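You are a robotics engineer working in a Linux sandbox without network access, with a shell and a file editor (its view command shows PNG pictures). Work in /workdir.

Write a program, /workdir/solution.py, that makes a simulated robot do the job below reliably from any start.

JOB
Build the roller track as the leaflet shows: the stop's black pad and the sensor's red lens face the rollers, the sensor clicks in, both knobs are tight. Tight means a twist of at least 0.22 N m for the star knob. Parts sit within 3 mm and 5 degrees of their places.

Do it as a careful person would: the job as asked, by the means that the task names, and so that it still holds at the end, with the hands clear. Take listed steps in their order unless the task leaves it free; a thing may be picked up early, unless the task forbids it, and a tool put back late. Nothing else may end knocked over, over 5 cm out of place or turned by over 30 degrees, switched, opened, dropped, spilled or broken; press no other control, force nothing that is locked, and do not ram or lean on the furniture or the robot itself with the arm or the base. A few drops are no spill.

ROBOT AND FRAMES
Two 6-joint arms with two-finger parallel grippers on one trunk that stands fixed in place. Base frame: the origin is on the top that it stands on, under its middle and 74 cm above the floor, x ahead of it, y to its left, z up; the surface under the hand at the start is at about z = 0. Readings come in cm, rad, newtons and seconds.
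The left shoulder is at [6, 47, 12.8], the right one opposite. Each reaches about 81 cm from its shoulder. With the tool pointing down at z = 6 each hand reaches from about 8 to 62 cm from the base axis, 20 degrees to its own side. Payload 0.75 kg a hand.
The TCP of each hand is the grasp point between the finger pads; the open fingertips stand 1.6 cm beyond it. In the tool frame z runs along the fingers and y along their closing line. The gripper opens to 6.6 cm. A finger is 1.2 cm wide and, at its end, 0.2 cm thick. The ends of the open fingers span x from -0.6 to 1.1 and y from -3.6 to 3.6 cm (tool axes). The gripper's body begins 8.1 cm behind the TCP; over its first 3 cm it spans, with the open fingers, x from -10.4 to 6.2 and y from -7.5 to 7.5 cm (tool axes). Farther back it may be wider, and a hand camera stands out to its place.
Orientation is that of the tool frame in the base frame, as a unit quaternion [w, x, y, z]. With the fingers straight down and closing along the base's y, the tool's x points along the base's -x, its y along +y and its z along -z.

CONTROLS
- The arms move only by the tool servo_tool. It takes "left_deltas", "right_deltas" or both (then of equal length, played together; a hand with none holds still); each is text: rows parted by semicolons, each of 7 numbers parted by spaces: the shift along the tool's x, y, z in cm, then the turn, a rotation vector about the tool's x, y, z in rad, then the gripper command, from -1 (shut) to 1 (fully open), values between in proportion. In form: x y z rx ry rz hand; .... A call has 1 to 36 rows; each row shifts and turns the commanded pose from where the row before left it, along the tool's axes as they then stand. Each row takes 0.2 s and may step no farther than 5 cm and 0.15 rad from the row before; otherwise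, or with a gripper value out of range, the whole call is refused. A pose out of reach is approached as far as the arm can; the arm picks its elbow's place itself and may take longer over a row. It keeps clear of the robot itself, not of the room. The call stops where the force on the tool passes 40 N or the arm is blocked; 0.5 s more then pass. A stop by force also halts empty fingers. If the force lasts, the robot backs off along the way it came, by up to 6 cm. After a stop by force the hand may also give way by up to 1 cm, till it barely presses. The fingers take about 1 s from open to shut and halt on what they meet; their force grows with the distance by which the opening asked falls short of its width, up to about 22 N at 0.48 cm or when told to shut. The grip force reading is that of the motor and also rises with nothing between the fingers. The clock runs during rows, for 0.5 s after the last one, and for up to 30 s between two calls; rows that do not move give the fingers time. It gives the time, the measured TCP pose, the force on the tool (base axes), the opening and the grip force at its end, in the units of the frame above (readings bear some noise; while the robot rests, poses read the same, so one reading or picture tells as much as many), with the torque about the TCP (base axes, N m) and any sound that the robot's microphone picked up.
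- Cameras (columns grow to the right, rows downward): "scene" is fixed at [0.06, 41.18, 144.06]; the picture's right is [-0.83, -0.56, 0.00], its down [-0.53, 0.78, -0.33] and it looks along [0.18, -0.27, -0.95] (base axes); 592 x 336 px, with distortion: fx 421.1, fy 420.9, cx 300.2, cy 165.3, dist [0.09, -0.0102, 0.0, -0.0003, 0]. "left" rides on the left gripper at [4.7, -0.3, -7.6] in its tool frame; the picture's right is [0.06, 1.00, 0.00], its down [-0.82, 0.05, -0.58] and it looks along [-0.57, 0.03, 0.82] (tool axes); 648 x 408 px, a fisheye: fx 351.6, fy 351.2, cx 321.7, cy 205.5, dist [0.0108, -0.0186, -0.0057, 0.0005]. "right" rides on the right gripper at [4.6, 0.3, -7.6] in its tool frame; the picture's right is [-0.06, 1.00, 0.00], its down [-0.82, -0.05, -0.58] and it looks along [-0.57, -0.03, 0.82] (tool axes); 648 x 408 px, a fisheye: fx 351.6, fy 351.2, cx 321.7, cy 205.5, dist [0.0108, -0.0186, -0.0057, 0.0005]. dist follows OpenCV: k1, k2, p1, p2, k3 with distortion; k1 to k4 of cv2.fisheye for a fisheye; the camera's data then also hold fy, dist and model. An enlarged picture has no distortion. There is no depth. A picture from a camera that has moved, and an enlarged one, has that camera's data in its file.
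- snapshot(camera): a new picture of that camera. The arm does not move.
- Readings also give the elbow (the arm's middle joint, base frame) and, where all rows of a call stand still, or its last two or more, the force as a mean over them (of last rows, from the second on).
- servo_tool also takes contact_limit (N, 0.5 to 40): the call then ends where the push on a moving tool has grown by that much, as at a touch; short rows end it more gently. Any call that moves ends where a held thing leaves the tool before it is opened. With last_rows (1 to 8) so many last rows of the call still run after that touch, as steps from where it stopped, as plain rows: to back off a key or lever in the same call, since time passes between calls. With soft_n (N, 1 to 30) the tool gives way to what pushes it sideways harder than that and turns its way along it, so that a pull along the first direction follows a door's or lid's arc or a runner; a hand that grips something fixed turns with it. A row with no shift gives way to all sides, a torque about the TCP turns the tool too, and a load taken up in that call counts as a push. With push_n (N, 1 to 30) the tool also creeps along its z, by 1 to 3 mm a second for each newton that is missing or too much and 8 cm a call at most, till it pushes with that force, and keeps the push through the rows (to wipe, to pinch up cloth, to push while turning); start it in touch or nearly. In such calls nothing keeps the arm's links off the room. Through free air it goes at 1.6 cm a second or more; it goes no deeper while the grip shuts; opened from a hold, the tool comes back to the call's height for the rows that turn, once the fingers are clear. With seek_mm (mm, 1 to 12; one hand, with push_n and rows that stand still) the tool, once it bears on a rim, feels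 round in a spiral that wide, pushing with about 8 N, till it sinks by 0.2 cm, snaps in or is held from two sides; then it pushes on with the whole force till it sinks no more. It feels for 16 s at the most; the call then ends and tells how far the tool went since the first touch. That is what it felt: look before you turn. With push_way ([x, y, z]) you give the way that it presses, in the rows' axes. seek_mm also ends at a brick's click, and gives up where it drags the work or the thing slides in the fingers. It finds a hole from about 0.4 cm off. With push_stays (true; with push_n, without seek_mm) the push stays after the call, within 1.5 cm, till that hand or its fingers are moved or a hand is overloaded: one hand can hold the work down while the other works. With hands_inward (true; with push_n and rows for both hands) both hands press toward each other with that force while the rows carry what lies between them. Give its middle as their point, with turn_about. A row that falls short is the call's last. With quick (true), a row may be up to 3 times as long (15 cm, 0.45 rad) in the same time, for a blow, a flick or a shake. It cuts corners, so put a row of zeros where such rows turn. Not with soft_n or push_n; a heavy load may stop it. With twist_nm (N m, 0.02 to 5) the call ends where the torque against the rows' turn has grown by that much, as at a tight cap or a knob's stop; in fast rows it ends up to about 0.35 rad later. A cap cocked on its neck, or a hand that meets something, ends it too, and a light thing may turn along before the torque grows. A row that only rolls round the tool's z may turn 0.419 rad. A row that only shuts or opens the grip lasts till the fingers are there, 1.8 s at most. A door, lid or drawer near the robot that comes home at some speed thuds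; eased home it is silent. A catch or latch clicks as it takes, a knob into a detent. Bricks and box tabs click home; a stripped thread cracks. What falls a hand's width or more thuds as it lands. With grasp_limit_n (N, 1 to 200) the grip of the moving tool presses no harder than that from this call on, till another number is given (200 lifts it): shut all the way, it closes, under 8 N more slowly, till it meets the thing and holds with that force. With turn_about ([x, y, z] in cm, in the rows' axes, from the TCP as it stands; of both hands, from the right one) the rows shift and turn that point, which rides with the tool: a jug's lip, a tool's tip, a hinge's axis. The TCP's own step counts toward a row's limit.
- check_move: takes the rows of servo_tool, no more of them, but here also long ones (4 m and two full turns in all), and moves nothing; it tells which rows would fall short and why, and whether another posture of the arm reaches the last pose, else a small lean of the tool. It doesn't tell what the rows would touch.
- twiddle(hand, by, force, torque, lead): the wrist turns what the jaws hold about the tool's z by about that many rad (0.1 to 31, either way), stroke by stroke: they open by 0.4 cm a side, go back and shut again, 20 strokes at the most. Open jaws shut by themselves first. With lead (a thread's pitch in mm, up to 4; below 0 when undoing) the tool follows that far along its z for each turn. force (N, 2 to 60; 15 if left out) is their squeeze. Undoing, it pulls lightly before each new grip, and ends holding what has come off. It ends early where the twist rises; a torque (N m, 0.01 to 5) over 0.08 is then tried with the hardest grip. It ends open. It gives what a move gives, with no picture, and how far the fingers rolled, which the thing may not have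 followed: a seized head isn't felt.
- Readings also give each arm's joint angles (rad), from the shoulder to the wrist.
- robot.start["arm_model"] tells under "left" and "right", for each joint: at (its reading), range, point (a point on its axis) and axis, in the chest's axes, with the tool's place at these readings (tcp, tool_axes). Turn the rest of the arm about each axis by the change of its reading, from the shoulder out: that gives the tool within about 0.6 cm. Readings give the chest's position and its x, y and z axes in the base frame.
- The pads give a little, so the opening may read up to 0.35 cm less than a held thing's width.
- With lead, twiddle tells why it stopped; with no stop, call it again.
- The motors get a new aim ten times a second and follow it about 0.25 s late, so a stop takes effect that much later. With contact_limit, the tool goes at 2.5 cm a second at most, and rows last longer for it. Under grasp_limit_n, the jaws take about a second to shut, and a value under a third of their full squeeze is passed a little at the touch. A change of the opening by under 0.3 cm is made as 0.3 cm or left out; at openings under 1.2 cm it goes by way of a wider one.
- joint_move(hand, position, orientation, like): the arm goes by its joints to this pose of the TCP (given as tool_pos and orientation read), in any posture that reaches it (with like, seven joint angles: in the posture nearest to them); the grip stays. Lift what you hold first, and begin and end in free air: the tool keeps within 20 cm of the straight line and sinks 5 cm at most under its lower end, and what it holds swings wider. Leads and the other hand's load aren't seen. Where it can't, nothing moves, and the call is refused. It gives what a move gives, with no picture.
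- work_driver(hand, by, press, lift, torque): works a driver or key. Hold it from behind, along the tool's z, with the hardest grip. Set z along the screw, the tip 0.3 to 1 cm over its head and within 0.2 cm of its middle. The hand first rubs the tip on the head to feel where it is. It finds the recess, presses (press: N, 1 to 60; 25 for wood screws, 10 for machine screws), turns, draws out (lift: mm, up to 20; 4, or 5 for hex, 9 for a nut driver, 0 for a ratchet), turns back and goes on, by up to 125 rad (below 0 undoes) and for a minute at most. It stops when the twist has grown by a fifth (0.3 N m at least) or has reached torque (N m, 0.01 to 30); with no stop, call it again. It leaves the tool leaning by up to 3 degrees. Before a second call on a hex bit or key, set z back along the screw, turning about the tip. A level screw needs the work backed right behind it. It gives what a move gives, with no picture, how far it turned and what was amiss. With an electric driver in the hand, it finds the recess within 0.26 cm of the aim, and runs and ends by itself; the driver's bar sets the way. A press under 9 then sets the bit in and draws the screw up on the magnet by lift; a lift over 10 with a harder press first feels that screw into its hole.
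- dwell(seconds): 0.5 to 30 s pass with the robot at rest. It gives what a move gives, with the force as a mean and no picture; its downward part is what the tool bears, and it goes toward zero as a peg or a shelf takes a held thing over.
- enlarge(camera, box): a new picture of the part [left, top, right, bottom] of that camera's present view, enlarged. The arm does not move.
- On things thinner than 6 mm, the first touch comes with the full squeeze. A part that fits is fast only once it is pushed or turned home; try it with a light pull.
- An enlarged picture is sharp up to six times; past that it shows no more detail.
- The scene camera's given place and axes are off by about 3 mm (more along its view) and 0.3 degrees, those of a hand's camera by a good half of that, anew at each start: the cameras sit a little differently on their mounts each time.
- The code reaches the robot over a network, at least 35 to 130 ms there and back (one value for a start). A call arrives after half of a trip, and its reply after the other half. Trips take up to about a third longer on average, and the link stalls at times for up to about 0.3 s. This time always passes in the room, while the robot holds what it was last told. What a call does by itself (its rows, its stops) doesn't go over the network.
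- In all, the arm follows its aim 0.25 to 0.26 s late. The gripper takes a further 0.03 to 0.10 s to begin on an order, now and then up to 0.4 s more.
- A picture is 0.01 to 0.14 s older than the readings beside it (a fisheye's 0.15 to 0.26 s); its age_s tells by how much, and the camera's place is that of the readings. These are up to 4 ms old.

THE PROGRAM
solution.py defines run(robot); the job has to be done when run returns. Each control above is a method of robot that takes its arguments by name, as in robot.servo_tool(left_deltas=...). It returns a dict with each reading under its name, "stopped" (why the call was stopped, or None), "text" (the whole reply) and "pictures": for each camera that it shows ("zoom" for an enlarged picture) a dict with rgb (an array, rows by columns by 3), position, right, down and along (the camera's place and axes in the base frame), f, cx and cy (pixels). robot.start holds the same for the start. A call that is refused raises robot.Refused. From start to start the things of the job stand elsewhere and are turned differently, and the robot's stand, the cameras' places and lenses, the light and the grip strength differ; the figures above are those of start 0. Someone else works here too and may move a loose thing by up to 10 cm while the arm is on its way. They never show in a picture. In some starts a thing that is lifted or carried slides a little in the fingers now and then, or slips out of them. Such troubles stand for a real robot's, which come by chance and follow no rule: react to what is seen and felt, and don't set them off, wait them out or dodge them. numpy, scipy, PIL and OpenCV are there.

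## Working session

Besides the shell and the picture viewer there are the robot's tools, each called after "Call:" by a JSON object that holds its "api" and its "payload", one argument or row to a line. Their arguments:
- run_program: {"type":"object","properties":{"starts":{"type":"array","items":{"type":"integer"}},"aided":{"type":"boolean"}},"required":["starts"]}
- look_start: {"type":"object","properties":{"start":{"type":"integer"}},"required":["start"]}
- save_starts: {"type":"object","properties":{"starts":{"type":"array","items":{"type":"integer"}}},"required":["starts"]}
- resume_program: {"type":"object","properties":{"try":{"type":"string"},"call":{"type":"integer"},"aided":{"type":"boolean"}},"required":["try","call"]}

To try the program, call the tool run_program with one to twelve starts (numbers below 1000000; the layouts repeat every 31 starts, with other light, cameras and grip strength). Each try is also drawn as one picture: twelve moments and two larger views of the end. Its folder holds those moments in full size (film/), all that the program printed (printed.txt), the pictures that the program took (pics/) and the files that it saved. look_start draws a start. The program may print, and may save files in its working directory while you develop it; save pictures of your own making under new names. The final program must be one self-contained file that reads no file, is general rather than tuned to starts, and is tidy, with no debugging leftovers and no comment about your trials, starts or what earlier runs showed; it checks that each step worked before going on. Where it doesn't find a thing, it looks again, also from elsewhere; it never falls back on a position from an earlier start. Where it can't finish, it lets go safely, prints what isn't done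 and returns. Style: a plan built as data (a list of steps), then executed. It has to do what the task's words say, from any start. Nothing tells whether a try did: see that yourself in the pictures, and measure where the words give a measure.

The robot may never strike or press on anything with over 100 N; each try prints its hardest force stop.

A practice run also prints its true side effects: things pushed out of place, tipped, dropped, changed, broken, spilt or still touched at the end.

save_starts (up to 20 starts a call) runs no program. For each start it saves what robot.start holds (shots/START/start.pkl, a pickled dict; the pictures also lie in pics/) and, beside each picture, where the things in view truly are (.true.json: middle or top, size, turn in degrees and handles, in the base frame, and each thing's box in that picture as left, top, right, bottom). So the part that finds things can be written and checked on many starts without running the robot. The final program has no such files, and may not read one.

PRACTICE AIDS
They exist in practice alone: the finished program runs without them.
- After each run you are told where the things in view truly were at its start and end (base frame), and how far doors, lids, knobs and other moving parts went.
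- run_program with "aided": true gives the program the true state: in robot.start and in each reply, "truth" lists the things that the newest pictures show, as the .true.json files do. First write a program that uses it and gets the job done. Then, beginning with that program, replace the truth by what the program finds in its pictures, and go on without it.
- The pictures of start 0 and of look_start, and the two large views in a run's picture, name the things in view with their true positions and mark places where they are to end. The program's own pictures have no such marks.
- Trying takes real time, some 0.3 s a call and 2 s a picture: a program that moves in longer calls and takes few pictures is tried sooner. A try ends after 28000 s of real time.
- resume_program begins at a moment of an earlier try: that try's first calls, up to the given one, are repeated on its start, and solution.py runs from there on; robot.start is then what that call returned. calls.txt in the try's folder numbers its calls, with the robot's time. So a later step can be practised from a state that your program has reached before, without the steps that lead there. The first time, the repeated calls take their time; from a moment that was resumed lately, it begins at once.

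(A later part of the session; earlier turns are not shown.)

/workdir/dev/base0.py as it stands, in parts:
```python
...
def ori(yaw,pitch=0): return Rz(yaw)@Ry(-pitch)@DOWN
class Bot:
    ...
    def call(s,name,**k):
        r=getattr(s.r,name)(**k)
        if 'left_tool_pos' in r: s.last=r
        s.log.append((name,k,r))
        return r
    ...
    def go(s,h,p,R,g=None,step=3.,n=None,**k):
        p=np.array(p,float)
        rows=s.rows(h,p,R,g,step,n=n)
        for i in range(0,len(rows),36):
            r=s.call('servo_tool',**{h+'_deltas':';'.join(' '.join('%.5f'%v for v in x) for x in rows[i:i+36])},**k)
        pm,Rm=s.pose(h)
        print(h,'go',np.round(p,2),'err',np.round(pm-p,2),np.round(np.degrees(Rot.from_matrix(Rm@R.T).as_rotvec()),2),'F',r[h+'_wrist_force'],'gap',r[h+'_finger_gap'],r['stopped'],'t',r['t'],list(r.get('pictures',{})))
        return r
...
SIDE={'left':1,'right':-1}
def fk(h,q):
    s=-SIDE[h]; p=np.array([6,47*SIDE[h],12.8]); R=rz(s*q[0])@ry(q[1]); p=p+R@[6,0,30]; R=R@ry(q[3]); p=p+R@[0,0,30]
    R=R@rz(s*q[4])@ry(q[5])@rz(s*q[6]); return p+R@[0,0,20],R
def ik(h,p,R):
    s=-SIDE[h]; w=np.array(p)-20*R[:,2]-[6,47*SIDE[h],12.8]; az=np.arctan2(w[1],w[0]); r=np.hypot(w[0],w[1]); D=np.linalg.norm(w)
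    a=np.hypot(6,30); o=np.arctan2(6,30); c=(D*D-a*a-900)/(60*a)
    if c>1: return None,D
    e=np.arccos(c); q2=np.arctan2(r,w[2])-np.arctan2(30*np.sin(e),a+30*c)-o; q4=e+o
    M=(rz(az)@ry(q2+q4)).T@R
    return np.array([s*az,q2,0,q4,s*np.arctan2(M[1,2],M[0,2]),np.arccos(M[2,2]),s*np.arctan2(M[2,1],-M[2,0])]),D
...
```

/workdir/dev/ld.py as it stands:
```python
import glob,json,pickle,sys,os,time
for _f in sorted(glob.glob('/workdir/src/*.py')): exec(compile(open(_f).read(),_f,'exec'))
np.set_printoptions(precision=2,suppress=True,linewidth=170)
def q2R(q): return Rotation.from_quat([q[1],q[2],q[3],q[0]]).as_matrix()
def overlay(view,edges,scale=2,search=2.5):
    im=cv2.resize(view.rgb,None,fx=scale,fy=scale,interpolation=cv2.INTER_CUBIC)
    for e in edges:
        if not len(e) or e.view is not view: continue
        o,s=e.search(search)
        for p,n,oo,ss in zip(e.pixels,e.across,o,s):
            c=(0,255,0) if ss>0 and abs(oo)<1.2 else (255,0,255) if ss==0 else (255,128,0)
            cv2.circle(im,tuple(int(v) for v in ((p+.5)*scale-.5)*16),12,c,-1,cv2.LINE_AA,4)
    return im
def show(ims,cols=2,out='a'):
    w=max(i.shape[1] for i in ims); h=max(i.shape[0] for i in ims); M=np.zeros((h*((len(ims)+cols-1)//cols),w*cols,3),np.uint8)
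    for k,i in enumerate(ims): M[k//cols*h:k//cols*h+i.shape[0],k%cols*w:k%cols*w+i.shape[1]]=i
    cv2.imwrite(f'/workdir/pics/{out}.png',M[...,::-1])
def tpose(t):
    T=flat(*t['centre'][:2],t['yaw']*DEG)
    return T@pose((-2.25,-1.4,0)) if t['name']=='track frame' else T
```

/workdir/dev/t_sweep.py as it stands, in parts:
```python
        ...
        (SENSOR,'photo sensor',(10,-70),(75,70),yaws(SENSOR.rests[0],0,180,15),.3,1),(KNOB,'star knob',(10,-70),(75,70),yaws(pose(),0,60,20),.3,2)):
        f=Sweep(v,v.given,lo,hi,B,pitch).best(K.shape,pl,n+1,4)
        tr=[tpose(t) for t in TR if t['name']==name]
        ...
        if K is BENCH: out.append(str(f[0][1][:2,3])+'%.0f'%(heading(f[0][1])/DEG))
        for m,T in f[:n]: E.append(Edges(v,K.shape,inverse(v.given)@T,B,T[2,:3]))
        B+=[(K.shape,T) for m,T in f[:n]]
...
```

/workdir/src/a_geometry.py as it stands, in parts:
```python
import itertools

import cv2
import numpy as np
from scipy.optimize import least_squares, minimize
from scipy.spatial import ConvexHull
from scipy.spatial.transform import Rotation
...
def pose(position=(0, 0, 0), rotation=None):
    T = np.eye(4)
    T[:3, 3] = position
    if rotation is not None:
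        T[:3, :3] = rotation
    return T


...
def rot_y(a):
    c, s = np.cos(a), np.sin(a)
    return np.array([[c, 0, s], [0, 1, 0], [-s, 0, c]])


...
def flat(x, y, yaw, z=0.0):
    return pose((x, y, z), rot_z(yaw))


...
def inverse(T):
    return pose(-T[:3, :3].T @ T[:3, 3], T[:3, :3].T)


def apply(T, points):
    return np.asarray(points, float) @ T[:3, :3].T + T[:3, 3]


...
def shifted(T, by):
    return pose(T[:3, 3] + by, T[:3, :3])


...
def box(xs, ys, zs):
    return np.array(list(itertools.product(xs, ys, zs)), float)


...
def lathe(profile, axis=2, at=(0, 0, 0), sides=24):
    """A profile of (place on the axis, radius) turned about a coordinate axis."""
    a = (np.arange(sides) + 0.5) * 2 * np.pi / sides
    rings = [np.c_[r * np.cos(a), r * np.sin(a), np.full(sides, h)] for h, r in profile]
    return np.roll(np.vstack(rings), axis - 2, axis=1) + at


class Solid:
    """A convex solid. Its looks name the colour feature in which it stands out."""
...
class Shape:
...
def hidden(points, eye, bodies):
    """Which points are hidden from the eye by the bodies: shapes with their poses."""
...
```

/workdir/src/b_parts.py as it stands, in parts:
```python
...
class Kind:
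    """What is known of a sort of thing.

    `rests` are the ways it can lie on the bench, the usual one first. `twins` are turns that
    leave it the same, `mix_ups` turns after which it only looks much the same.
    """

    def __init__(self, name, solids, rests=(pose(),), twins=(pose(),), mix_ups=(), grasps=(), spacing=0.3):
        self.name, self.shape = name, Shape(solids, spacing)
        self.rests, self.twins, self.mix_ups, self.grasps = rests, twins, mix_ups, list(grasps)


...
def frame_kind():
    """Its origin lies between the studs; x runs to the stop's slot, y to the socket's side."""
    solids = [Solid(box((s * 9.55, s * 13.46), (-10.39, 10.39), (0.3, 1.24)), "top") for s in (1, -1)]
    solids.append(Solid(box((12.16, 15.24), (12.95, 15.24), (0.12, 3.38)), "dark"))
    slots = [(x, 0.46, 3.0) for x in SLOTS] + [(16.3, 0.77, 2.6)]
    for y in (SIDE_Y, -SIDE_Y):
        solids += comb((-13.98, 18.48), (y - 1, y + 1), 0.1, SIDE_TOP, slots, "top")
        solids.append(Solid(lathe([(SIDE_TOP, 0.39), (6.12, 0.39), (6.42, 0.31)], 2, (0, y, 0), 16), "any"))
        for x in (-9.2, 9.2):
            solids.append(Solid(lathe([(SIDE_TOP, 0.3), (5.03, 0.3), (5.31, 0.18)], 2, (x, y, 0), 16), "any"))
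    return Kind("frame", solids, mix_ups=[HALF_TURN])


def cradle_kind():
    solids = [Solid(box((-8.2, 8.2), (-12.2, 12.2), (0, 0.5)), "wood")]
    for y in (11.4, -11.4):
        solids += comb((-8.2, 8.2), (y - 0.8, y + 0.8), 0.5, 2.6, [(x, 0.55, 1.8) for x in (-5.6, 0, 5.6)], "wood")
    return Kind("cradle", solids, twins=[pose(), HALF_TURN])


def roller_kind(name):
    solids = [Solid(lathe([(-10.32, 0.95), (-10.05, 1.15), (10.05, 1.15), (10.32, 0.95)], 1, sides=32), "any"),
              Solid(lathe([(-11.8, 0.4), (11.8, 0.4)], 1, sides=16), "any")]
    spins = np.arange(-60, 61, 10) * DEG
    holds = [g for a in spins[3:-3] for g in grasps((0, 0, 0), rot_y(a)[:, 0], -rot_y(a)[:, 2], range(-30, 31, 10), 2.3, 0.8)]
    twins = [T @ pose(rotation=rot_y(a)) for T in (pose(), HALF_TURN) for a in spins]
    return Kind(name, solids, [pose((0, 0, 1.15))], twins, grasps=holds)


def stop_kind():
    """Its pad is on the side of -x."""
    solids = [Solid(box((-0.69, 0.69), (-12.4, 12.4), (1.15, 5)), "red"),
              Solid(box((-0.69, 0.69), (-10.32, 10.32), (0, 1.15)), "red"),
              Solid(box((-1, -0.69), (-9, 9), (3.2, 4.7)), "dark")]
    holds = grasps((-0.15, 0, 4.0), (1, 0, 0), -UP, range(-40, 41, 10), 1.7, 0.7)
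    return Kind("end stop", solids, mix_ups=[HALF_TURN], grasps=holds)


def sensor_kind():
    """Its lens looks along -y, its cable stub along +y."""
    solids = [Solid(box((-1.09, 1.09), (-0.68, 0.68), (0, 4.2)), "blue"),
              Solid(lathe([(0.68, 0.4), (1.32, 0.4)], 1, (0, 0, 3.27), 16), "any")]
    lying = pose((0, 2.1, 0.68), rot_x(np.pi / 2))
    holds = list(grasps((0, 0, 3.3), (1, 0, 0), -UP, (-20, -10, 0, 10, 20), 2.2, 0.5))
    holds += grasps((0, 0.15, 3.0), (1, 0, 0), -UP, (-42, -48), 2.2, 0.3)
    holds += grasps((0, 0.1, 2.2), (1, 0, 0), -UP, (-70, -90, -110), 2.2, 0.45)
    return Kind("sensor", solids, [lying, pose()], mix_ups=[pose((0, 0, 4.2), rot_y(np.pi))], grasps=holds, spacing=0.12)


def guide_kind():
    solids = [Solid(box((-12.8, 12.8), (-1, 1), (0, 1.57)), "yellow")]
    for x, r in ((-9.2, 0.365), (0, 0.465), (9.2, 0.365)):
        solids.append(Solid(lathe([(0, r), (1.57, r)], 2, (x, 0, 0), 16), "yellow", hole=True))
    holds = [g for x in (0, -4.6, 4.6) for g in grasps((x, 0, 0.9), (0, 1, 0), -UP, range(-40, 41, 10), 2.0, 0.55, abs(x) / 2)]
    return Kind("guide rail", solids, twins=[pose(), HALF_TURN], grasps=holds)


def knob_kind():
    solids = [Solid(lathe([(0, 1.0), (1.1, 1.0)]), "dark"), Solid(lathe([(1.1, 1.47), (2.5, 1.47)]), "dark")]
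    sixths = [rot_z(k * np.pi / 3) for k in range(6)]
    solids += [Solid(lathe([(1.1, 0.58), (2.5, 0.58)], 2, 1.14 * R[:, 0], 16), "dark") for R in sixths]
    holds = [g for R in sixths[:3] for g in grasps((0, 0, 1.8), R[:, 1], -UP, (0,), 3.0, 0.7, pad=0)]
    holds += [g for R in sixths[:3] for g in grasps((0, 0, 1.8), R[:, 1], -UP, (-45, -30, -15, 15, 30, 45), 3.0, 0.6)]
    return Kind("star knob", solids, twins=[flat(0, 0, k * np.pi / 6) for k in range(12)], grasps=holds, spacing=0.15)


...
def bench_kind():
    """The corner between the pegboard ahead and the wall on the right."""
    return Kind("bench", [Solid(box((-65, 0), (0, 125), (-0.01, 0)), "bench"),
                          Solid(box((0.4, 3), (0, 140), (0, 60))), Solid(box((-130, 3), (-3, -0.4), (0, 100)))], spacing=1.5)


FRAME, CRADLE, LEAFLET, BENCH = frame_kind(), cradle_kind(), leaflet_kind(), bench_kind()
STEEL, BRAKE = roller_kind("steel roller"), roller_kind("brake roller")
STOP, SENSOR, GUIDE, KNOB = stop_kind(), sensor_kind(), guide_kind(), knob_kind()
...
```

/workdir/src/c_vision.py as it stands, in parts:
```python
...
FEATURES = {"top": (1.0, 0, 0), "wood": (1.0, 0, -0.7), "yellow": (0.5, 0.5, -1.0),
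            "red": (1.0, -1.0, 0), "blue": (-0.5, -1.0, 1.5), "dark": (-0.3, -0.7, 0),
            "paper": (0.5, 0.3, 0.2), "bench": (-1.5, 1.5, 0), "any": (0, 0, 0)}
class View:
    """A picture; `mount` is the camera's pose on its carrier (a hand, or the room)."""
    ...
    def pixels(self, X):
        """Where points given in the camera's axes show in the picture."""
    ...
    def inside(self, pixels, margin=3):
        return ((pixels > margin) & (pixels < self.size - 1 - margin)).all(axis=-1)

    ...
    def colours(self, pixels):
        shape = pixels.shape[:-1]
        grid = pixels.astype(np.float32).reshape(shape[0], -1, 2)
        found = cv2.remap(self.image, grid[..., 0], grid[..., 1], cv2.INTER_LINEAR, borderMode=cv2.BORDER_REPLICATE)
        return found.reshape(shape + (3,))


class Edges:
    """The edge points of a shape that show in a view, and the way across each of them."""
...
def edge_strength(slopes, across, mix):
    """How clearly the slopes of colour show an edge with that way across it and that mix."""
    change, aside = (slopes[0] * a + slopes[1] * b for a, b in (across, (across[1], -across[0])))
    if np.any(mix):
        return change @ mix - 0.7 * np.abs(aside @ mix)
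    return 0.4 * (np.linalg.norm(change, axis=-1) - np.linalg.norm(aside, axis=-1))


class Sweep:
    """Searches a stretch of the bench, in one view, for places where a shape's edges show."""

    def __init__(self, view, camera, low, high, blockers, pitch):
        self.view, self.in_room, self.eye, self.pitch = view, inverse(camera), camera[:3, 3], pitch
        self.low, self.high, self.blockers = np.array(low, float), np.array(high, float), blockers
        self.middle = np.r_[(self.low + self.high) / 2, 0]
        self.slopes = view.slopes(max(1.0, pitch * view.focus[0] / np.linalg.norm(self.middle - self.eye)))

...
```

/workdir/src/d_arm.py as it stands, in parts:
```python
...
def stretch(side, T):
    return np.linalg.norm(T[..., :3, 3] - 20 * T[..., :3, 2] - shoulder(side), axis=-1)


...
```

View /workdir/pics/a.png

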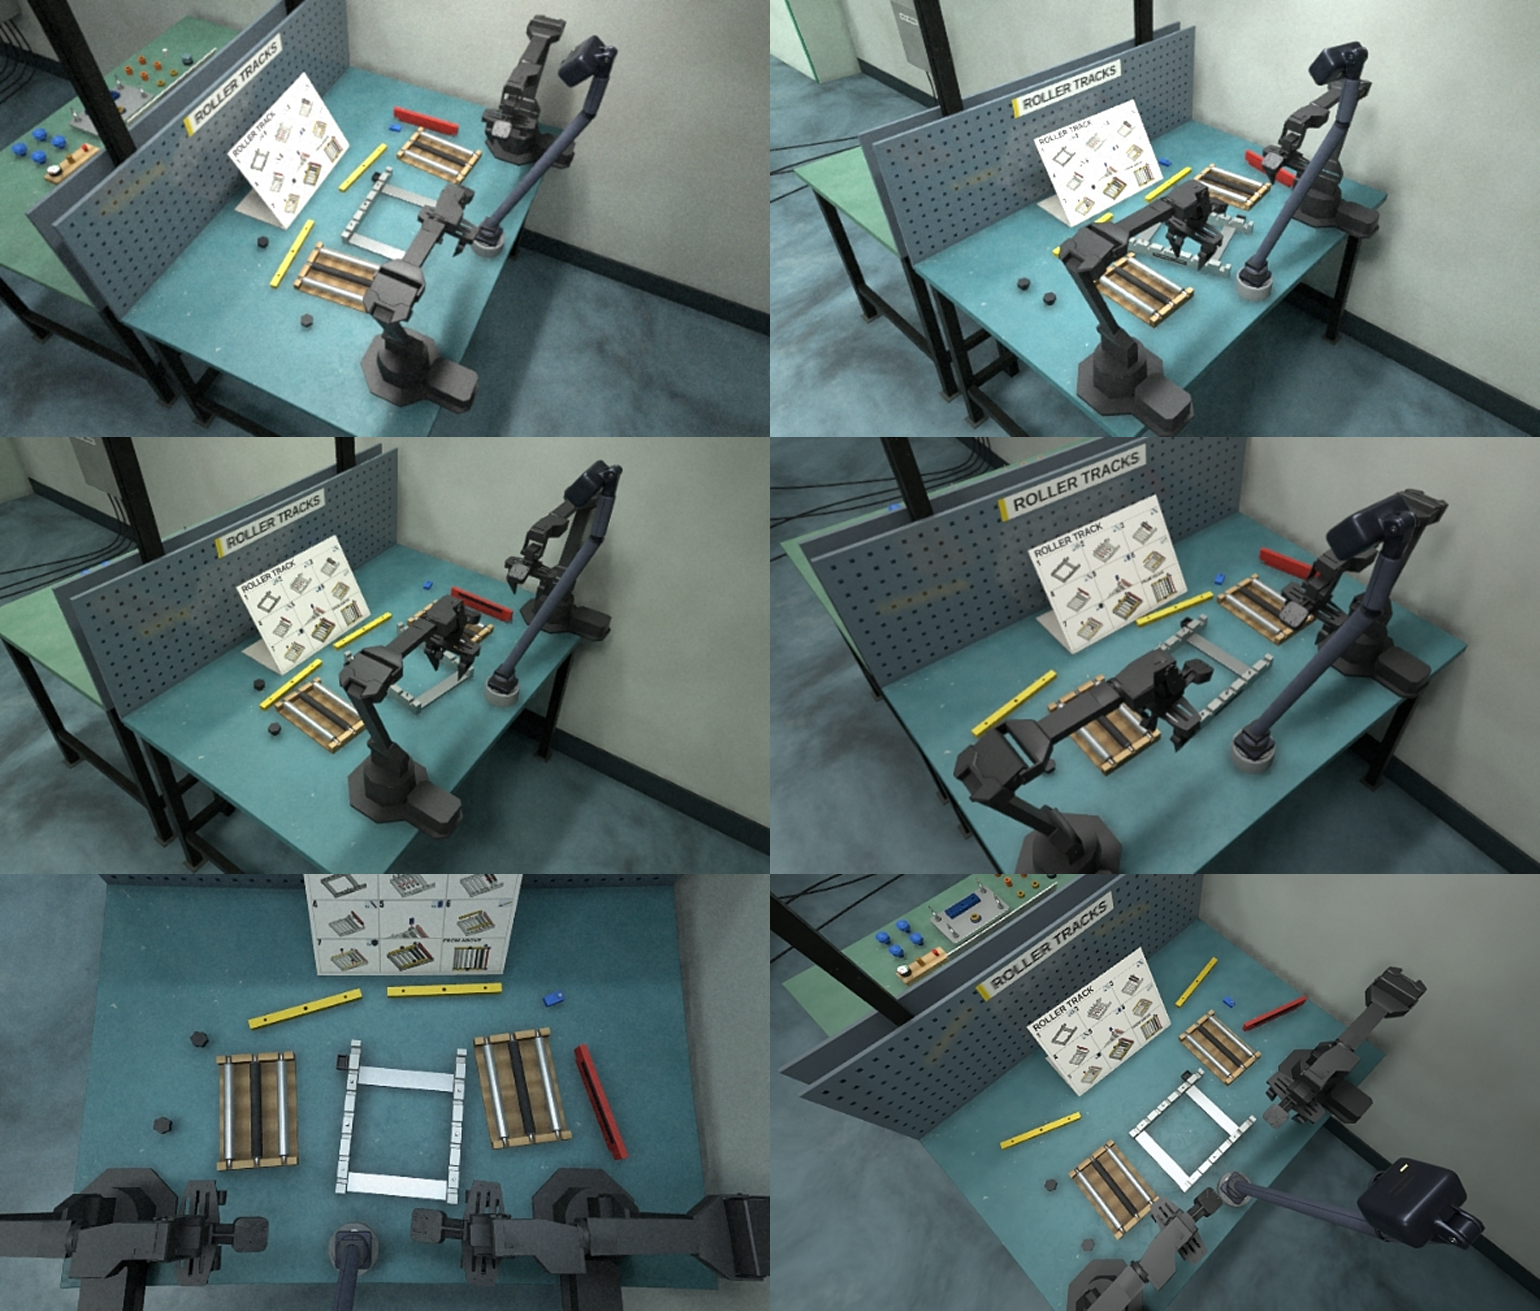

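```bash
cd /workdir; cat > dev/t_col.py <<'EOF'
exec(open('/workdir/dev/ld.py').read())
D={}
for st in (3,5,7,8,9,12,13,15,2,11):
    L=pickle.load(open(f'runs/008_start{st}/log.pkl','rb')); TR=json.load(open(f'shots/{st}/pics/000_scene.true.json'))['things']
    v=View(L[2][2]['pictures']['scene'])
    g=np.array([(x,y,0) for x in range(15,70,2) for y in range(-55,55,2)]); bench=np.median(v.colours(v.pixels(apply(inverse(v.given),g))[None])[0],0)
    for t in TR:
        b=np.array(t['box']); u=(b[:2]+b[2:])/2; n=t['name']
        if n in('track frame','leaflet'): continue
        off={'roller cradle':(2.8,0,-.8),'guide rail':(4,0,.8),'end stop':(0,0,2.4),'star knob':(0,0,.5)}.get(n,(0,0,0))
        c=np.array(t['centre']); w=apply(flat(*c[:2],t['yaw']*DEG,c[2]),off); P=lambda X:v.pixels(apply(inverse(v.given),X))
        if (b[:2]<=0).any(): continue
        col=v.colours((u+P(w)-P(c)-.5)[None,None])[0,0]; l=np.log((col+10)/(bench+10)); D.setdefault(n,[]).append((l[0]-l[1],l[2]-l[1],l[1]))
    print(bench,end=' ')
for n,d in D.items(): print('\n',n,np.percentile(d,[10,30,50,70,90],axis=0).T.round(2).tolist(),end='')
EOF
python3 dev/t_col.py
```

```text
[ 86.21 112.79 110.38] [ 90.88 121.94 116.62] [ 82.59 108.03 107.73] Traceback (most recent call last):
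  File "/workdir/dev/t_col.py", line 8, in <module>
    b=np.array(t['box']); u=(b[:2]+b[2:])/2; n=t['name']
               ~^^^^^^^
KeyError: 'box'
```

```bash
cd /workdir; sed -i "s/b=np.array(t\['box'\])/b=np.array(t.get('box',[0,0,0,0]))/" dev/t_col.py; python3 dev/t_col.py
```

```text
[ 86.21 112.79 110.38] [ 90.88 121.94 116.62] [ 82.59 108.03 107.73] [ 84.98 115.46 112.16] [106.25 139.74 136.01] [ 74.43 108.7  113.09] [ 86.99 121.1  122.92] [ 95.14 129.76 131.02] [131.41 170.59 170.86] [ 86.05 116.45 116.46] 
 steel roller [[0.23, 0.24, 0.25, 0.26, 0.27], [-0.03, -0.02, -0.02, -0.01, 0.01], [0.23, 0.39, 0.46, 0.51, 0.61]]
 brake roller [[0.25, 0.25, 0.26, 0.27, 0.29], [-0.04, -0.03, -0.03, -0.02, 0.0], [-0.81, -0.75, -0.73, -0.73, -0.69]]
 end stop [[0.74, 0.93, 1.02, 1.06, 1.09], [-0.08, -0.07, -0.06, -0.04, -0.02], [-0.58, -0.54, -0.51, -0.45, -0.33]]
 guide rail [[0.28, 0.34, 0.36, 0.38, 0.39], [-1.02, -0.95, -0.93, -0.86, -0.59], [0.38, 0.46, 0.49, 0.51, 0.52]]
 star knob [[0.22, 0.24, 0.25, 0.26, 0.27], [-0.01, -0.0, 0.0, 0.01, 0.01], [-0.7, -0.61, -0.55, -0.51, -0.39]]
 photo sensor [[-0.27, -0.25, -0.21, -0.18, -0.03], [0.4, 0.48, 0.52, 0.53, 0.56], [-0.3, -0.24, -0.19, -0.13, -0.02]]
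 roller cradle [[0.31, 0.4, 0.44, 0.45, 0.48], [-0.32, -0.3, -0.29, -0.26, -0.11], [-0.55, -0.18, -0.15, -0.05, 0.06]]
```

```bash
cd /workdir; cat > solution.py <<'EOF'
import sys; sys.path.insert(0,'/workdir/dev')
from base0 import *
import base0
base0.print=lambda *a,**k:None
def run(robot):
    b=Bot(robot); rng=np.random.default_rng(1); out={h:[] for h in SIDE}
    P={'left':(np.array([36,12,14.]),ori(-20)),'right':(np.array([34,-22,14.]),ori(30))}
    for h in SIDE: b.go(h,*P[h])
    q0={h:ik(h,*P[h])[0] for h in SIDE}; q={h:q0[h].copy() for h in SIDE}; way={h:np.ones(7) for h in SIDE}
    for i in range(330):
        rows={}
        for h in SIDE:
            size=[.05,.1,.2,.4,.8,1.5][min(5,i//55)]
            d=np.radians(size)*rng.uniform(.5,1.5,7)*(rng.random(7)<.7); d[2]=0
            lim=np.radians(np.array([.7,1.4,0,.7,.7,.7,.7])+size*.6)
            way[h]=np.where(np.abs(q[h]-q0[h])>lim,-np.sign(q[h]-q0[h]),way[h]); q[h]=q[h]+d*way[h]
            rows[h]=b.rows(h,*fk(h,q[h]),n=1 if i%2 else 3)
        r=b.call('servo_tool',**{h+'_deltas':';'.join(' '.join('%.6f'%v for v in x) for x in rows[h]) for h in SIDE})
        r2=b.call('dwell',seconds=.5) if i%5==0 else None
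        for h in SIDE: out[h].append((q[h].copy(),r[h+'_joint angles'],r[h+'_tool_pos'],r[h+'_wrist_force'],r2 and r2[h+'_tool_pos'],r['t']))
    pickle.dump(out,open('steps.pkl','wb'))
EOF
```

```text
(no output)
```

Call:
{"api": "run_program", "payload": {
  "starts": [3]
}}

```text
start 3: the program ran to its end; ended at 405 s after 398 calls; force stops 0; side effects: none; picture: runs/009_start3/film.png
truly, at the start (base frame, cm): track frame middle [33.4, 2.1, 3.2], turned -91.0 degrees; steel roller middle [36.9, 36.5, 2.2], turned -96.0 degrees; steel roller middle [31.7, -19.2, 2.2], turned -88.0 degrees; steel roller middle [35.8, 25.3, 2.2], turned -96.0 degrees; steel roller middle [32.1, -30.4, 2.2], turned -88.0 degrees; brake roller middle [36.4, 30.9, 2.2], turned -96.0 degrees; brake roller middle [31.9, -24.8, 2.2], turned -88.0 degrees; end stop middle [34.6, -47.3, 2.5], turned -83.0 degrees; guide rail middle [54.3, 26.2, 0.8], turned -85.0 degrees; guide rail middle [54.5, -7.2, 0.8], turned -95.0 degrees; star knob middle [37.5, 51.8, 1.3], turned -20.0 degrees; star knob middle [62.7, 37.5, 1.3], turned 93.0 degrees; photo sensor middle [56.2, -29.4, 1.0], turned 133.0 degrees; roller cradle middle [31.9, -24.9, 1.3], turned -88.0 degrees; roller cradle middle [36.3, 30.8, 1.3], turned -96.0 degrees; leaflet middle [68.7, -2.6, 13.3], turned -92.0 degrees
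truly, at the end (base frame, cm): track frame middle [33.4, 2.1, 3.2], turned -91.0 degrees; steel roller middle [36.9, 36.5, 2.2], turned -96.0 degrees; steel roller middle [31.7, -19.2, 2.2], turned -88.0 degrees; steel roller middle [35.8, 25.3, 2.2], turned -96.0 degrees; steel roller middle [32.1, -30.4, 2.2], turned -88.0 degrees; brake roller middle [36.4, 30.9, 2.2], turned -96.0 degrees; brake roller middle [31.9, -24.8, 2.2], turned -88.0 degrees; end stop middle [34.6, -47.3, 2.5], turned -83.0 degrees; guide rail middle [54.3, 26.2, 0.8], turned -85.0 degrees; guide rail middle [54.5, -7.2, 0.8], turned -95.0 degrees; star knob middle [37.5, 51.8, 1.3], turned -20.0 degrees; star knob middle [62.7, 37.5, 1.3], turned 93.0 degrees; photo sensor middle [56.2, -29.4, 1.0], turned 133.0 degrees; roller cradle middle [31.9, -24.9, 1.3], turned -88.0 degrees; roller cradle middle [36.3, 30.8, 1.3], turned -96.0 degrees; leaflet middle [68.7, -2.6, 13.3], turned -92.0 degrees
```

```bash
cd /workdir; cat > dev/t_steps.py <<'EOF'
exec(open('/workdir/dev/ld.py').read())
O=pickle.load(open('runs/009_start3/steps.pkl','rb'))
im=np.full((6*210,1500,3),255,np.uint8)
for k,h in enumerate(O):
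    c=np.delete([o[0] for o in O[h]],2,1)/DEG; m=np.delete([o[1] for o in O[h]],2,1)/DEG
    print(h,'creep after call',np.percentile([np.linalg.norm(np.subtract(o[2],o[4])) for o in O[h] if o[4] is not None],[50,90,100]))
    if k: continue
    for j in range(6):
        n=275; s=100/2.1 if j==1 else 100/1.6
        for a,col in((c,(255,0,0)),(m,(0,0,0))):
            p=np.c_[np.arange(n)*5.4,j*210+105-(a[:n,j]-c[:,j].mean())*s*.9].astype(np.int32); cv2.polylines(im,[p],False,col,1,cv2.LINE_AA)
show([im],1)
EOF
python3 dev/t_steps.py
```

```text
left creep after call [0.02 0.08 0.21]
right creep after call [0.02 0.08 0.16]
```

View /workdir/pics/a.png

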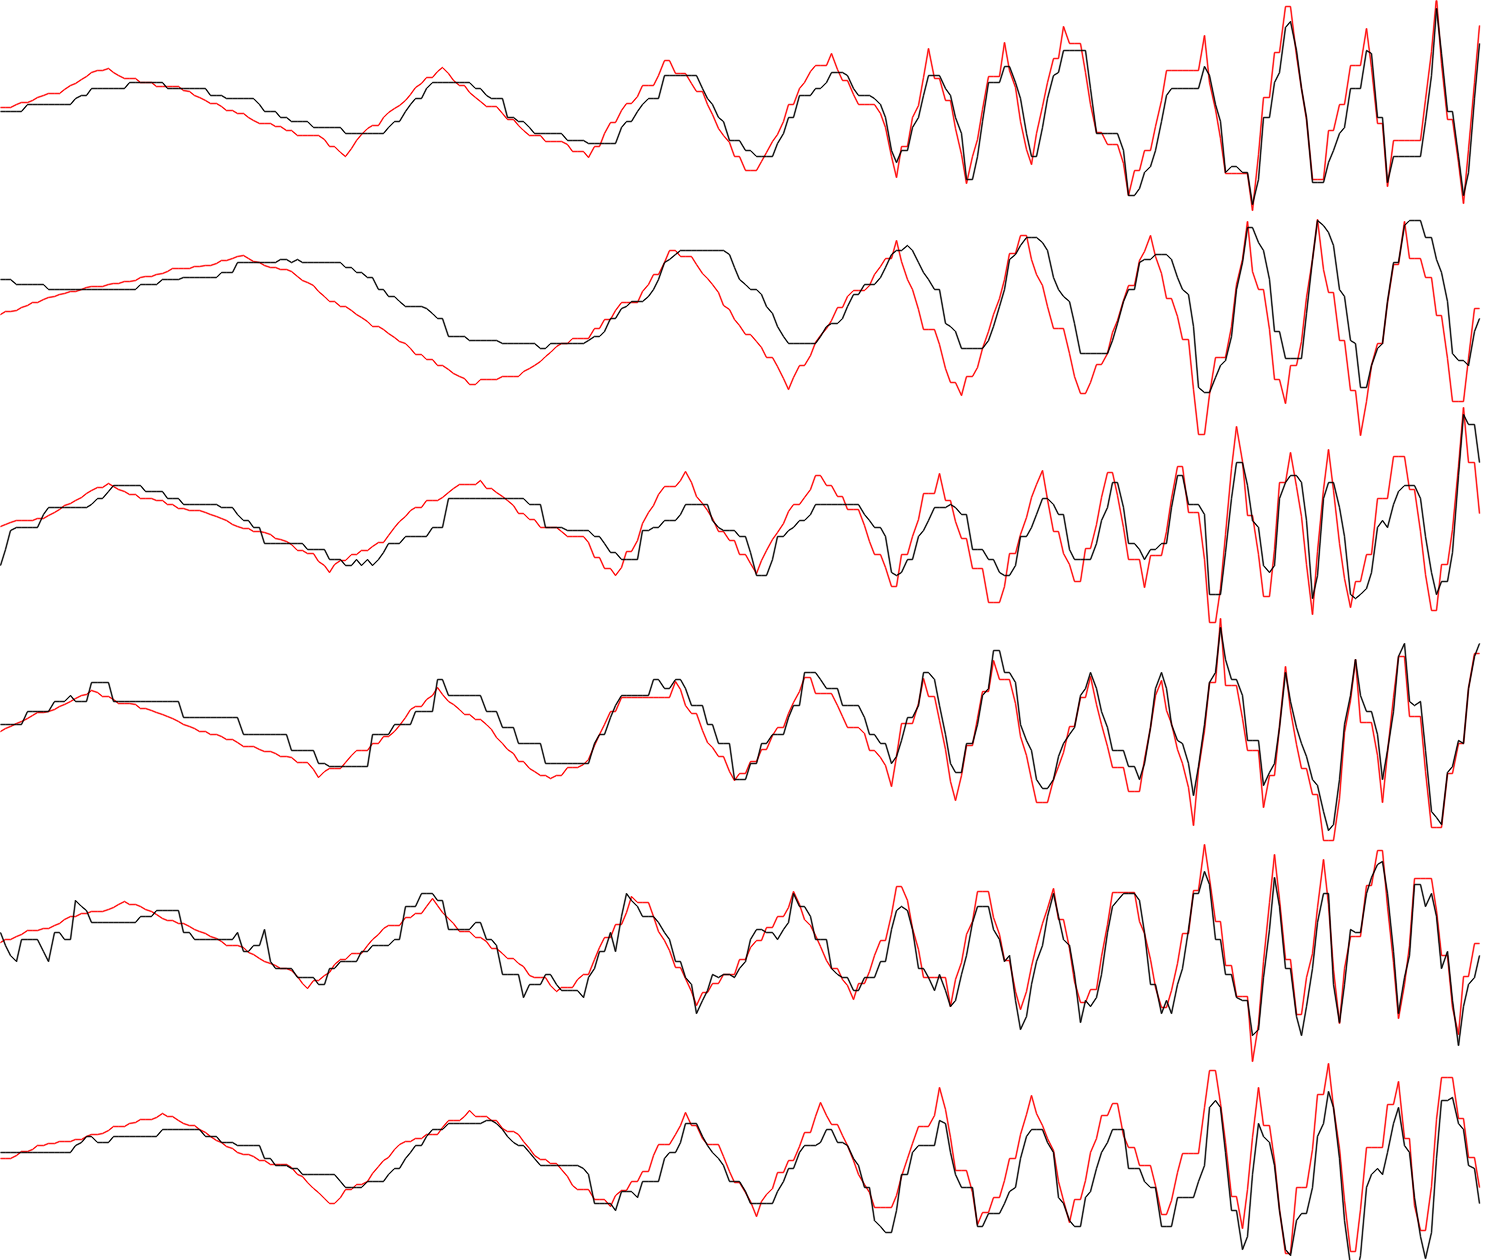

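```bash
cd /workdir; python3 - <<'EOF'
s=open('src/b_parts.py').read()
s=s.replace('''    `rests` are the ways it can lie on the bench, the usual one first. `twins` are turns that
    leave it the same, `mix_ups` turns after which it only looks much the same.
    """

    def __init__(self, name, solids, rests=(pose(),), twins=(pose(),), mix_ups=(), grasps=(), spacing=0.3):
        self.name, self.shape = name, Shape(solids, spacing)
        self.rests, self.twins, self.mix_ups, self.grasps = rests, twins, mix_ups, list(grasps)
''','''    `tint` is its first solid's colour against the bench's, as logarithms: red over green, blue
    over green, and green. `rests` are the ways it can lie on the bench. `twins` are turns that
    leave it the same, `mix_ups` turns after which it only looks much the same.
    """

    def __init__(self, name, solids, tint=None, rests=(pose(),), twins=(pose(),), mix_ups=(), grasps=(), spacing=0.3):
        self.name, self.shape, self.tint = name, Shape(solids, spacing), tint
        self.rests, self.twins, self.mix_ups, self.grasps = rests, twins, mix_ups, list(grasps)
        half = np.ptp(solids[0].points, axis=0) / 2
        half *= np.where(half > 0.7 * half.max(), 0.7, 0.4)
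        self.core = solids[0].centre + np.vstack([box(*[(-h, h) for h in half * share]) for share in (0.2, 0.6, 1)])
''')
s=s.replace('Kind("frame", solids, mix','Kind("frame", solids, (0.25, 0, 0.5), mix').replace('Kind("cradle", solids, tw','Kind("cradle", solids, (0.44, -0.29, -0.2), tw')
s=s.replace('def roller_kind(name):','def roller_kind(name, tint):').replace('Kind(name, solids, [pose','Kind(name, solids, tint, [pose')
s=s.replace('roller_kind("steel roller"), roller_kind("brake roller")','roller_kind("steel roller", (0.25, 0, 0.3)), roller_kind("brake roller", (0.26, 0, -0.75))')
s=s.replace('Kind("end stop", solids, mix','Kind("end stop", solids, (1.05, -0.06, -0.6), mix').replace('Kind("guide rail", solids, tw','Kind("guide rail", solids, (0.36, -0.95, 0.4), tw')
s=s.replace('''    return Kind("sensor", solids, [lying, pose()], mix_ups=[pose((0, 0, 4.2), rot_y(np.pi))], grasps=holds, spacing=0.12)''','''    return Kind("sensor", solids, (-0.22, 0.52, -0.25), [lying, pose()], mix_ups=[pose((0, 0, 4.2), rot_y(np.pi))],
                grasps=holds, spacing=0.12)''')
s=s.replace('''[Solid(lathe([(0, 1.0), (1.1, 1.0)]), "dark"), Solid(lathe([(1.1, 1.47), (2.5, 1.47)]), "dark")]''','''[Solid(lathe([(1.1, 1.47), (2.5, 1.47)]), "dark"), Solid(lathe([(0, 1.0), (1.1, 1.0)]), "dark")]''')
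s=s.replace('''    return Kind("star knob", solids, twins=[flat(0, 0, k * np.pi / 6) for k in range(12)], grasps=holds, spacing=0.15)''','''    twins = [flat(0, 0, k * np.pi / 6) for k in range(12)]
    return Kind("star knob", solids, (0.25, 0, -0.65), twins=twins, grasps=holds, spacing=0.15)''')
s=s.replace("Solid(box((-130, 3), (-3, -0.4), (0, 100)))","Solid(box((-130, 3), (-7, -4), (0, 100)))")
open('src/b_parts.py','w').write(s)
s=open('src/c_vision.py').read()
s=s[:s.index('class Sweep:')]+'''def likeness(colours, bench, tint):
    """How well colours suit a tint, from 0 to 1."""
    ratio = np.log((colours + 10) / (bench + 10))
    hue = np.hypot(ratio[..., 0] - ratio[..., 1] - tint[0], ratio[..., 2] - ratio[..., 1] - tint[1])
    return np.exp(-0.5 * (hue / (0.05 + 0.35 * np.hypot(*tint[:2]))) ** 2 - 0.5 * ((ratio[..., 1] - tint[2]) / 0.45) ** 2)


class Sweep:
    """Searches a stretch of the bench, in one view, for the edges and the colour of a kind."""

    def __init__(self, view, camera, low, high, blockers):
        self.view, self.in_room, self.eye, self.blockers = view, inverse(camera), camera[:3, 3], blockers
        self.low, self.high = np.array(low, float), np.array(high, float)
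        self.middle = np.r_[(self.low + self.high) / 2, 0]

    def layer(self, height, pitch, pad):
        """The pixels of a level grid, and which of them are in view."""
        xs, ys = (np.arange(a - pad * pitch, b + (pad + 0.5) * pitch, pitch) for a, b in zip(self.low, self.high))
        points = np.stack(np.meshgrid(xs, ys, [height], indexing="ij"), -1)[:, :, 0]
        X = apply(self.in_room, points)
        pixels, coarse = self.view.pixels(X).astype(np.float32), points[1::3, 1::3]
        covered = hidden(coarse.reshape(-1, 3), self.eye, self.blockers).reshape(coarse.shape[:2])
        covered = cv2.resize(covered.astype(np.uint8), (len(ys), len(xs)), interpolation=cv2.INTER_NEAREST)
        return pixels, self.view.inside(pixels) & (X[..., 2] > 1) & (covered == 0)

    def samples(self, kind, placing):
        """The points by which a placing is rated, with what is looked for there and its weight."""
        edges = Edges(self.view, kind.shape, self.in_room @ shifted(placing, self.middle), [], placing[2, :3], cropped=False)
        pick = np.searchsorted(np.cumsum(edges.share), (np.arange(80) + 0.5) / 80 * edges.share.sum()) if len(edges) else []
        for k in pick:
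            way = round(np.arctan2(*edges.across[k, ::-1]) * 8 / np.pi) % 16 * np.pi / 8
            yield apply(placing, edges.at[k]), (edges.looks[k], way), 0.65 / 80
        for point in apply(placing, kind.core) if kind.tint else ():
            yield point, None, 0.35 / len(kind.core)

    def best(self, kind, placings, count):
        """The best poses, each with its merit, from shifting the placings over the stretch."""
        pitch = 0.3 if kind.shape.radius < 5 else 0.5
        pad = int((np.linalg.norm(kind.shape.at, axis=1).max() + 3) / pitch)
        slopes = self.view.slopes(max(1.0, pitch * self.view.focus[0] / np.linalg.norm(self.middle - self.eye)))
        layer = functools.cache(lambda height: self.layer(height, pitch, pad))
        pixels, shown = layer(0)
        if shown.sum() < 100:
            return []
        bench = np.median(self.view.colours(pixels)[shown], axis=0)

        @functools.cache
        def rating(height, sought):
            pixels, shown = layer(height)
            if sought is None:
                value = likeness(self.view.colours(pixels), bench, kind.tint)
            else:
                looks, way = sought
                value = edge_strength([cv2.remap(s, pixels, None, cv2.INTER_LINEAR) for s in slopes],
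                                      (np.cos(way), np.sin(way)), np.float32(FEATURES[looks]))
                value = np.maximum(value / (np.abs(value) + 4), -0.2)
            return (100 * np.where(shown, value, 0.15)).astype(np.int8)

        rows, cols = np.subtract(shown.shape, 2 * pad)
        top, choice = np.full((rows, cols), -1, np.float32), np.zeros((rows, cols), int)
        for k, placing in enumerate(placings):
            total = np.zeros_like(top)
            for (x, y, z), sought, weight in self.samples(kind, placing):
                i, j = pad + round(x / pitch), pad + round(y / pitch)
                total += rating(round(z / 0.6) * 0.6, sought)[i:i + rows, j:j + cols] * np.float32(weight / 100)
            choice[total > top], top = k, np.maximum(top, total)
        found = []
        for _ in range(count):
            i, j = np.unravel_index(top.argmax(), top.shape)
            found.append((top[i, j], shifted(placings[choice[i, j]], np.r_[self.low + pitch * np.array([i, j]), 0])))
            cv2.circle(top, (int(j), int(i)), int((2 + kind.shape.radius / 4) / pitch), -1.0, -1)
        return found


'''
open('src/c_vision.py','w').write(s)
s=open('src/a_geometry.py').read()
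s=s.replace("import itertools\n","import functools\nimport itertools\n").replace("from scipy.optimize import least_squares, minimize\n","from scipy.linalg import block_diag\n")
open('src/a_geometry.py','w').write(s)
s=open('dev/t_sweep.py').read()
s=s.replace("B,pitch).best(K.shape,pl,n+1,4)","B).best(K,pl,n+1)").replace("inverse(v.given)@T,B,T","inverse(v.given)@T,[],T")
open('dev/t_sweep.py','w').write(s)
EOF
python3 dev/t_sweep.py 2 4 6 11 12 15 3 5 7 8 9 13 | cut -d'|' -f4-
```

```text
 frame 0.50(0.8) 0.40(7.4) | cradl 0.58(1.6) 0.55(1.2) 0.47(6.9) | guide 0.72(1.2) 0.72(1.6) 0.59(3.5) | end s 0.57(0.8) 0.46(5.1) | senso 0.71(2.1) 0.29(70.7) | star  0.79(1.1) 0.76(0.8) 0.45(71.9) 3.6s
 frame 0.40(29.8) 0.38(7.8) | cradl 0.35(4.2) 0.31(4.2) 0.31(8.7) | guide 0.27(30.1) 0.25(37.7) 0.24(43.9) | end s 0.38(7.4) 0.34(4.3) | senso 0.70(0.5) 0.49(2.7) | star  0.77(1.3) 0.76(1.2) 0.57(39.9) 3.5s
 frame 0.43(2.5) 0.40(26.6) | cradl 0.53(2.6) 0.39(7.8) 0.34(13.5) | guide 0.81(3.0) 0.67(2.4) 0.64(7.6) | end s 0.34(80.6) 0.34(3.4) | senso 0.71(2.0) 0.44(4.0) | star  0.73(2.6) 0.71(1.9) 0.38(1.0) 3.6s
 frame 0.45(1.2) 0.36(17.4) | cradl 0.37(1.2) 0.36(1.5) 0.35(7.7) | guide 0.81(1.6) 0.66(6.6) 0.66(3.6) | end s 0.27(64.4) 0.27(80.7) | senso 0.73(1.8) 0.45(1.4) | star  0.46(18.7) 0.42(94.6) 0.41(118.3) 3.4s
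 frame 0.75(0.9) 0.53(22.3) | cradl 0.72(0.8) 0.68(0.8) 0.41(6.0) | guide 0.85(1.4) 0.84(1.2) 0.66(4.4) | end s 0.68(1.0) 0.54(6.2) | senso 0.72(3.2) 0.30(35.6) | star  0.68(0.9) 0.59(1.0) 0.56(73.3) 3.4s
 frame 0.75(1.0) 0.53(22.6) | cradl 0.70(0.6) 0.65(0.8) 0.41(5.6) | guide 0.85(0.8) 0.84(0.6) 0.66(5.2) | end s 0.70(1.4) 0.63(4.4) | senso 0.76(1.4) 0.34(1.0) | star  0.69(0.7) 0.57(14.6) 0.55(72.2) 3.6s
 frame 0.75(0.5) 0.60(22.4) | cradl 0.76(0.4) 0.75(0.7) 0.44(5.1) | guide 0.86(0.5) 0.86(0.8) 0.67(5.3) | end s 0.64(0.9) 0.53(6.2) | senso 0.77(2.0) 0.30(25.2) | star  0.70(0.7) 0.69(0.8) 0.51(73.8) 3.4s
 frame 0.73(0.7) 0.50(23.1) | cradl 0.75(0.3) 0.71(0.4) 0.43(5.4) | guide 0.85(0.4) 0.85(0.4) 0.65(4.9) | end s 0.55(1.3) 0.47(6.3) | senso 0.76(2.7) 0.31(5.0) | star  0.72(0.4) 0.54(69.2) 0.51(15.3) 3.8s
 frame 0.71(0.3) 0.51(23.0) | cradl 0.72(0.2) 0.69(0.5) 0.42(5.3) | guide 0.86(0.4) 0.85(0.8) 0.67(4.8) | end s 0.55(0.7) 0.42(6.1) | senso 0.76(2.6) 0.38(1.3) | star  0.71(0.7) 0.70(0.6) 0.54(74.2) 3.5s
 frame 0.74(0.7) 0.50(21.9) | cradl 0.71(0.3) 0.51(0.9) 0.36(5.2) | guide 0.84(0.7) 0.83(0.5) 0.67(4.3) | end s 0.70(0.4) 0.55(5.8) | senso 0.77(2.7) 0.37(0.5) | star  0.71(0.1) 0.64(0.1) 0.51(14.0) 3.2s
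 frame 0.79(0.8) 0.64(24.1) | cradl 0.74(1.4) 0.68(0.7) 0.42(5.9) | guide 0.87(1.0) 0.66(5.7) 0.65(4.5) | end s 0.70(1.1) 0.57(6.4) | senso 0.68(1.2) 0.41(1.6) | star  0.73(0.8) 0.71(0.8) 0.55(14.4) 3.5s
 frame 0.74(0.5) 0.48(22.9) | cradl 0.74(0.4) 0.68(0.2) 0.40(5.7) | guide 0.86(0.4) 0.85(0.5) 0.67(5.0) | end s 0.72(0.7) 0.58(4.5) | senso 0.65(2.2) 0.36(1.0) | star  0.76(0.5) 0.73(0.3) 0.52(77.5) 3.3s
```

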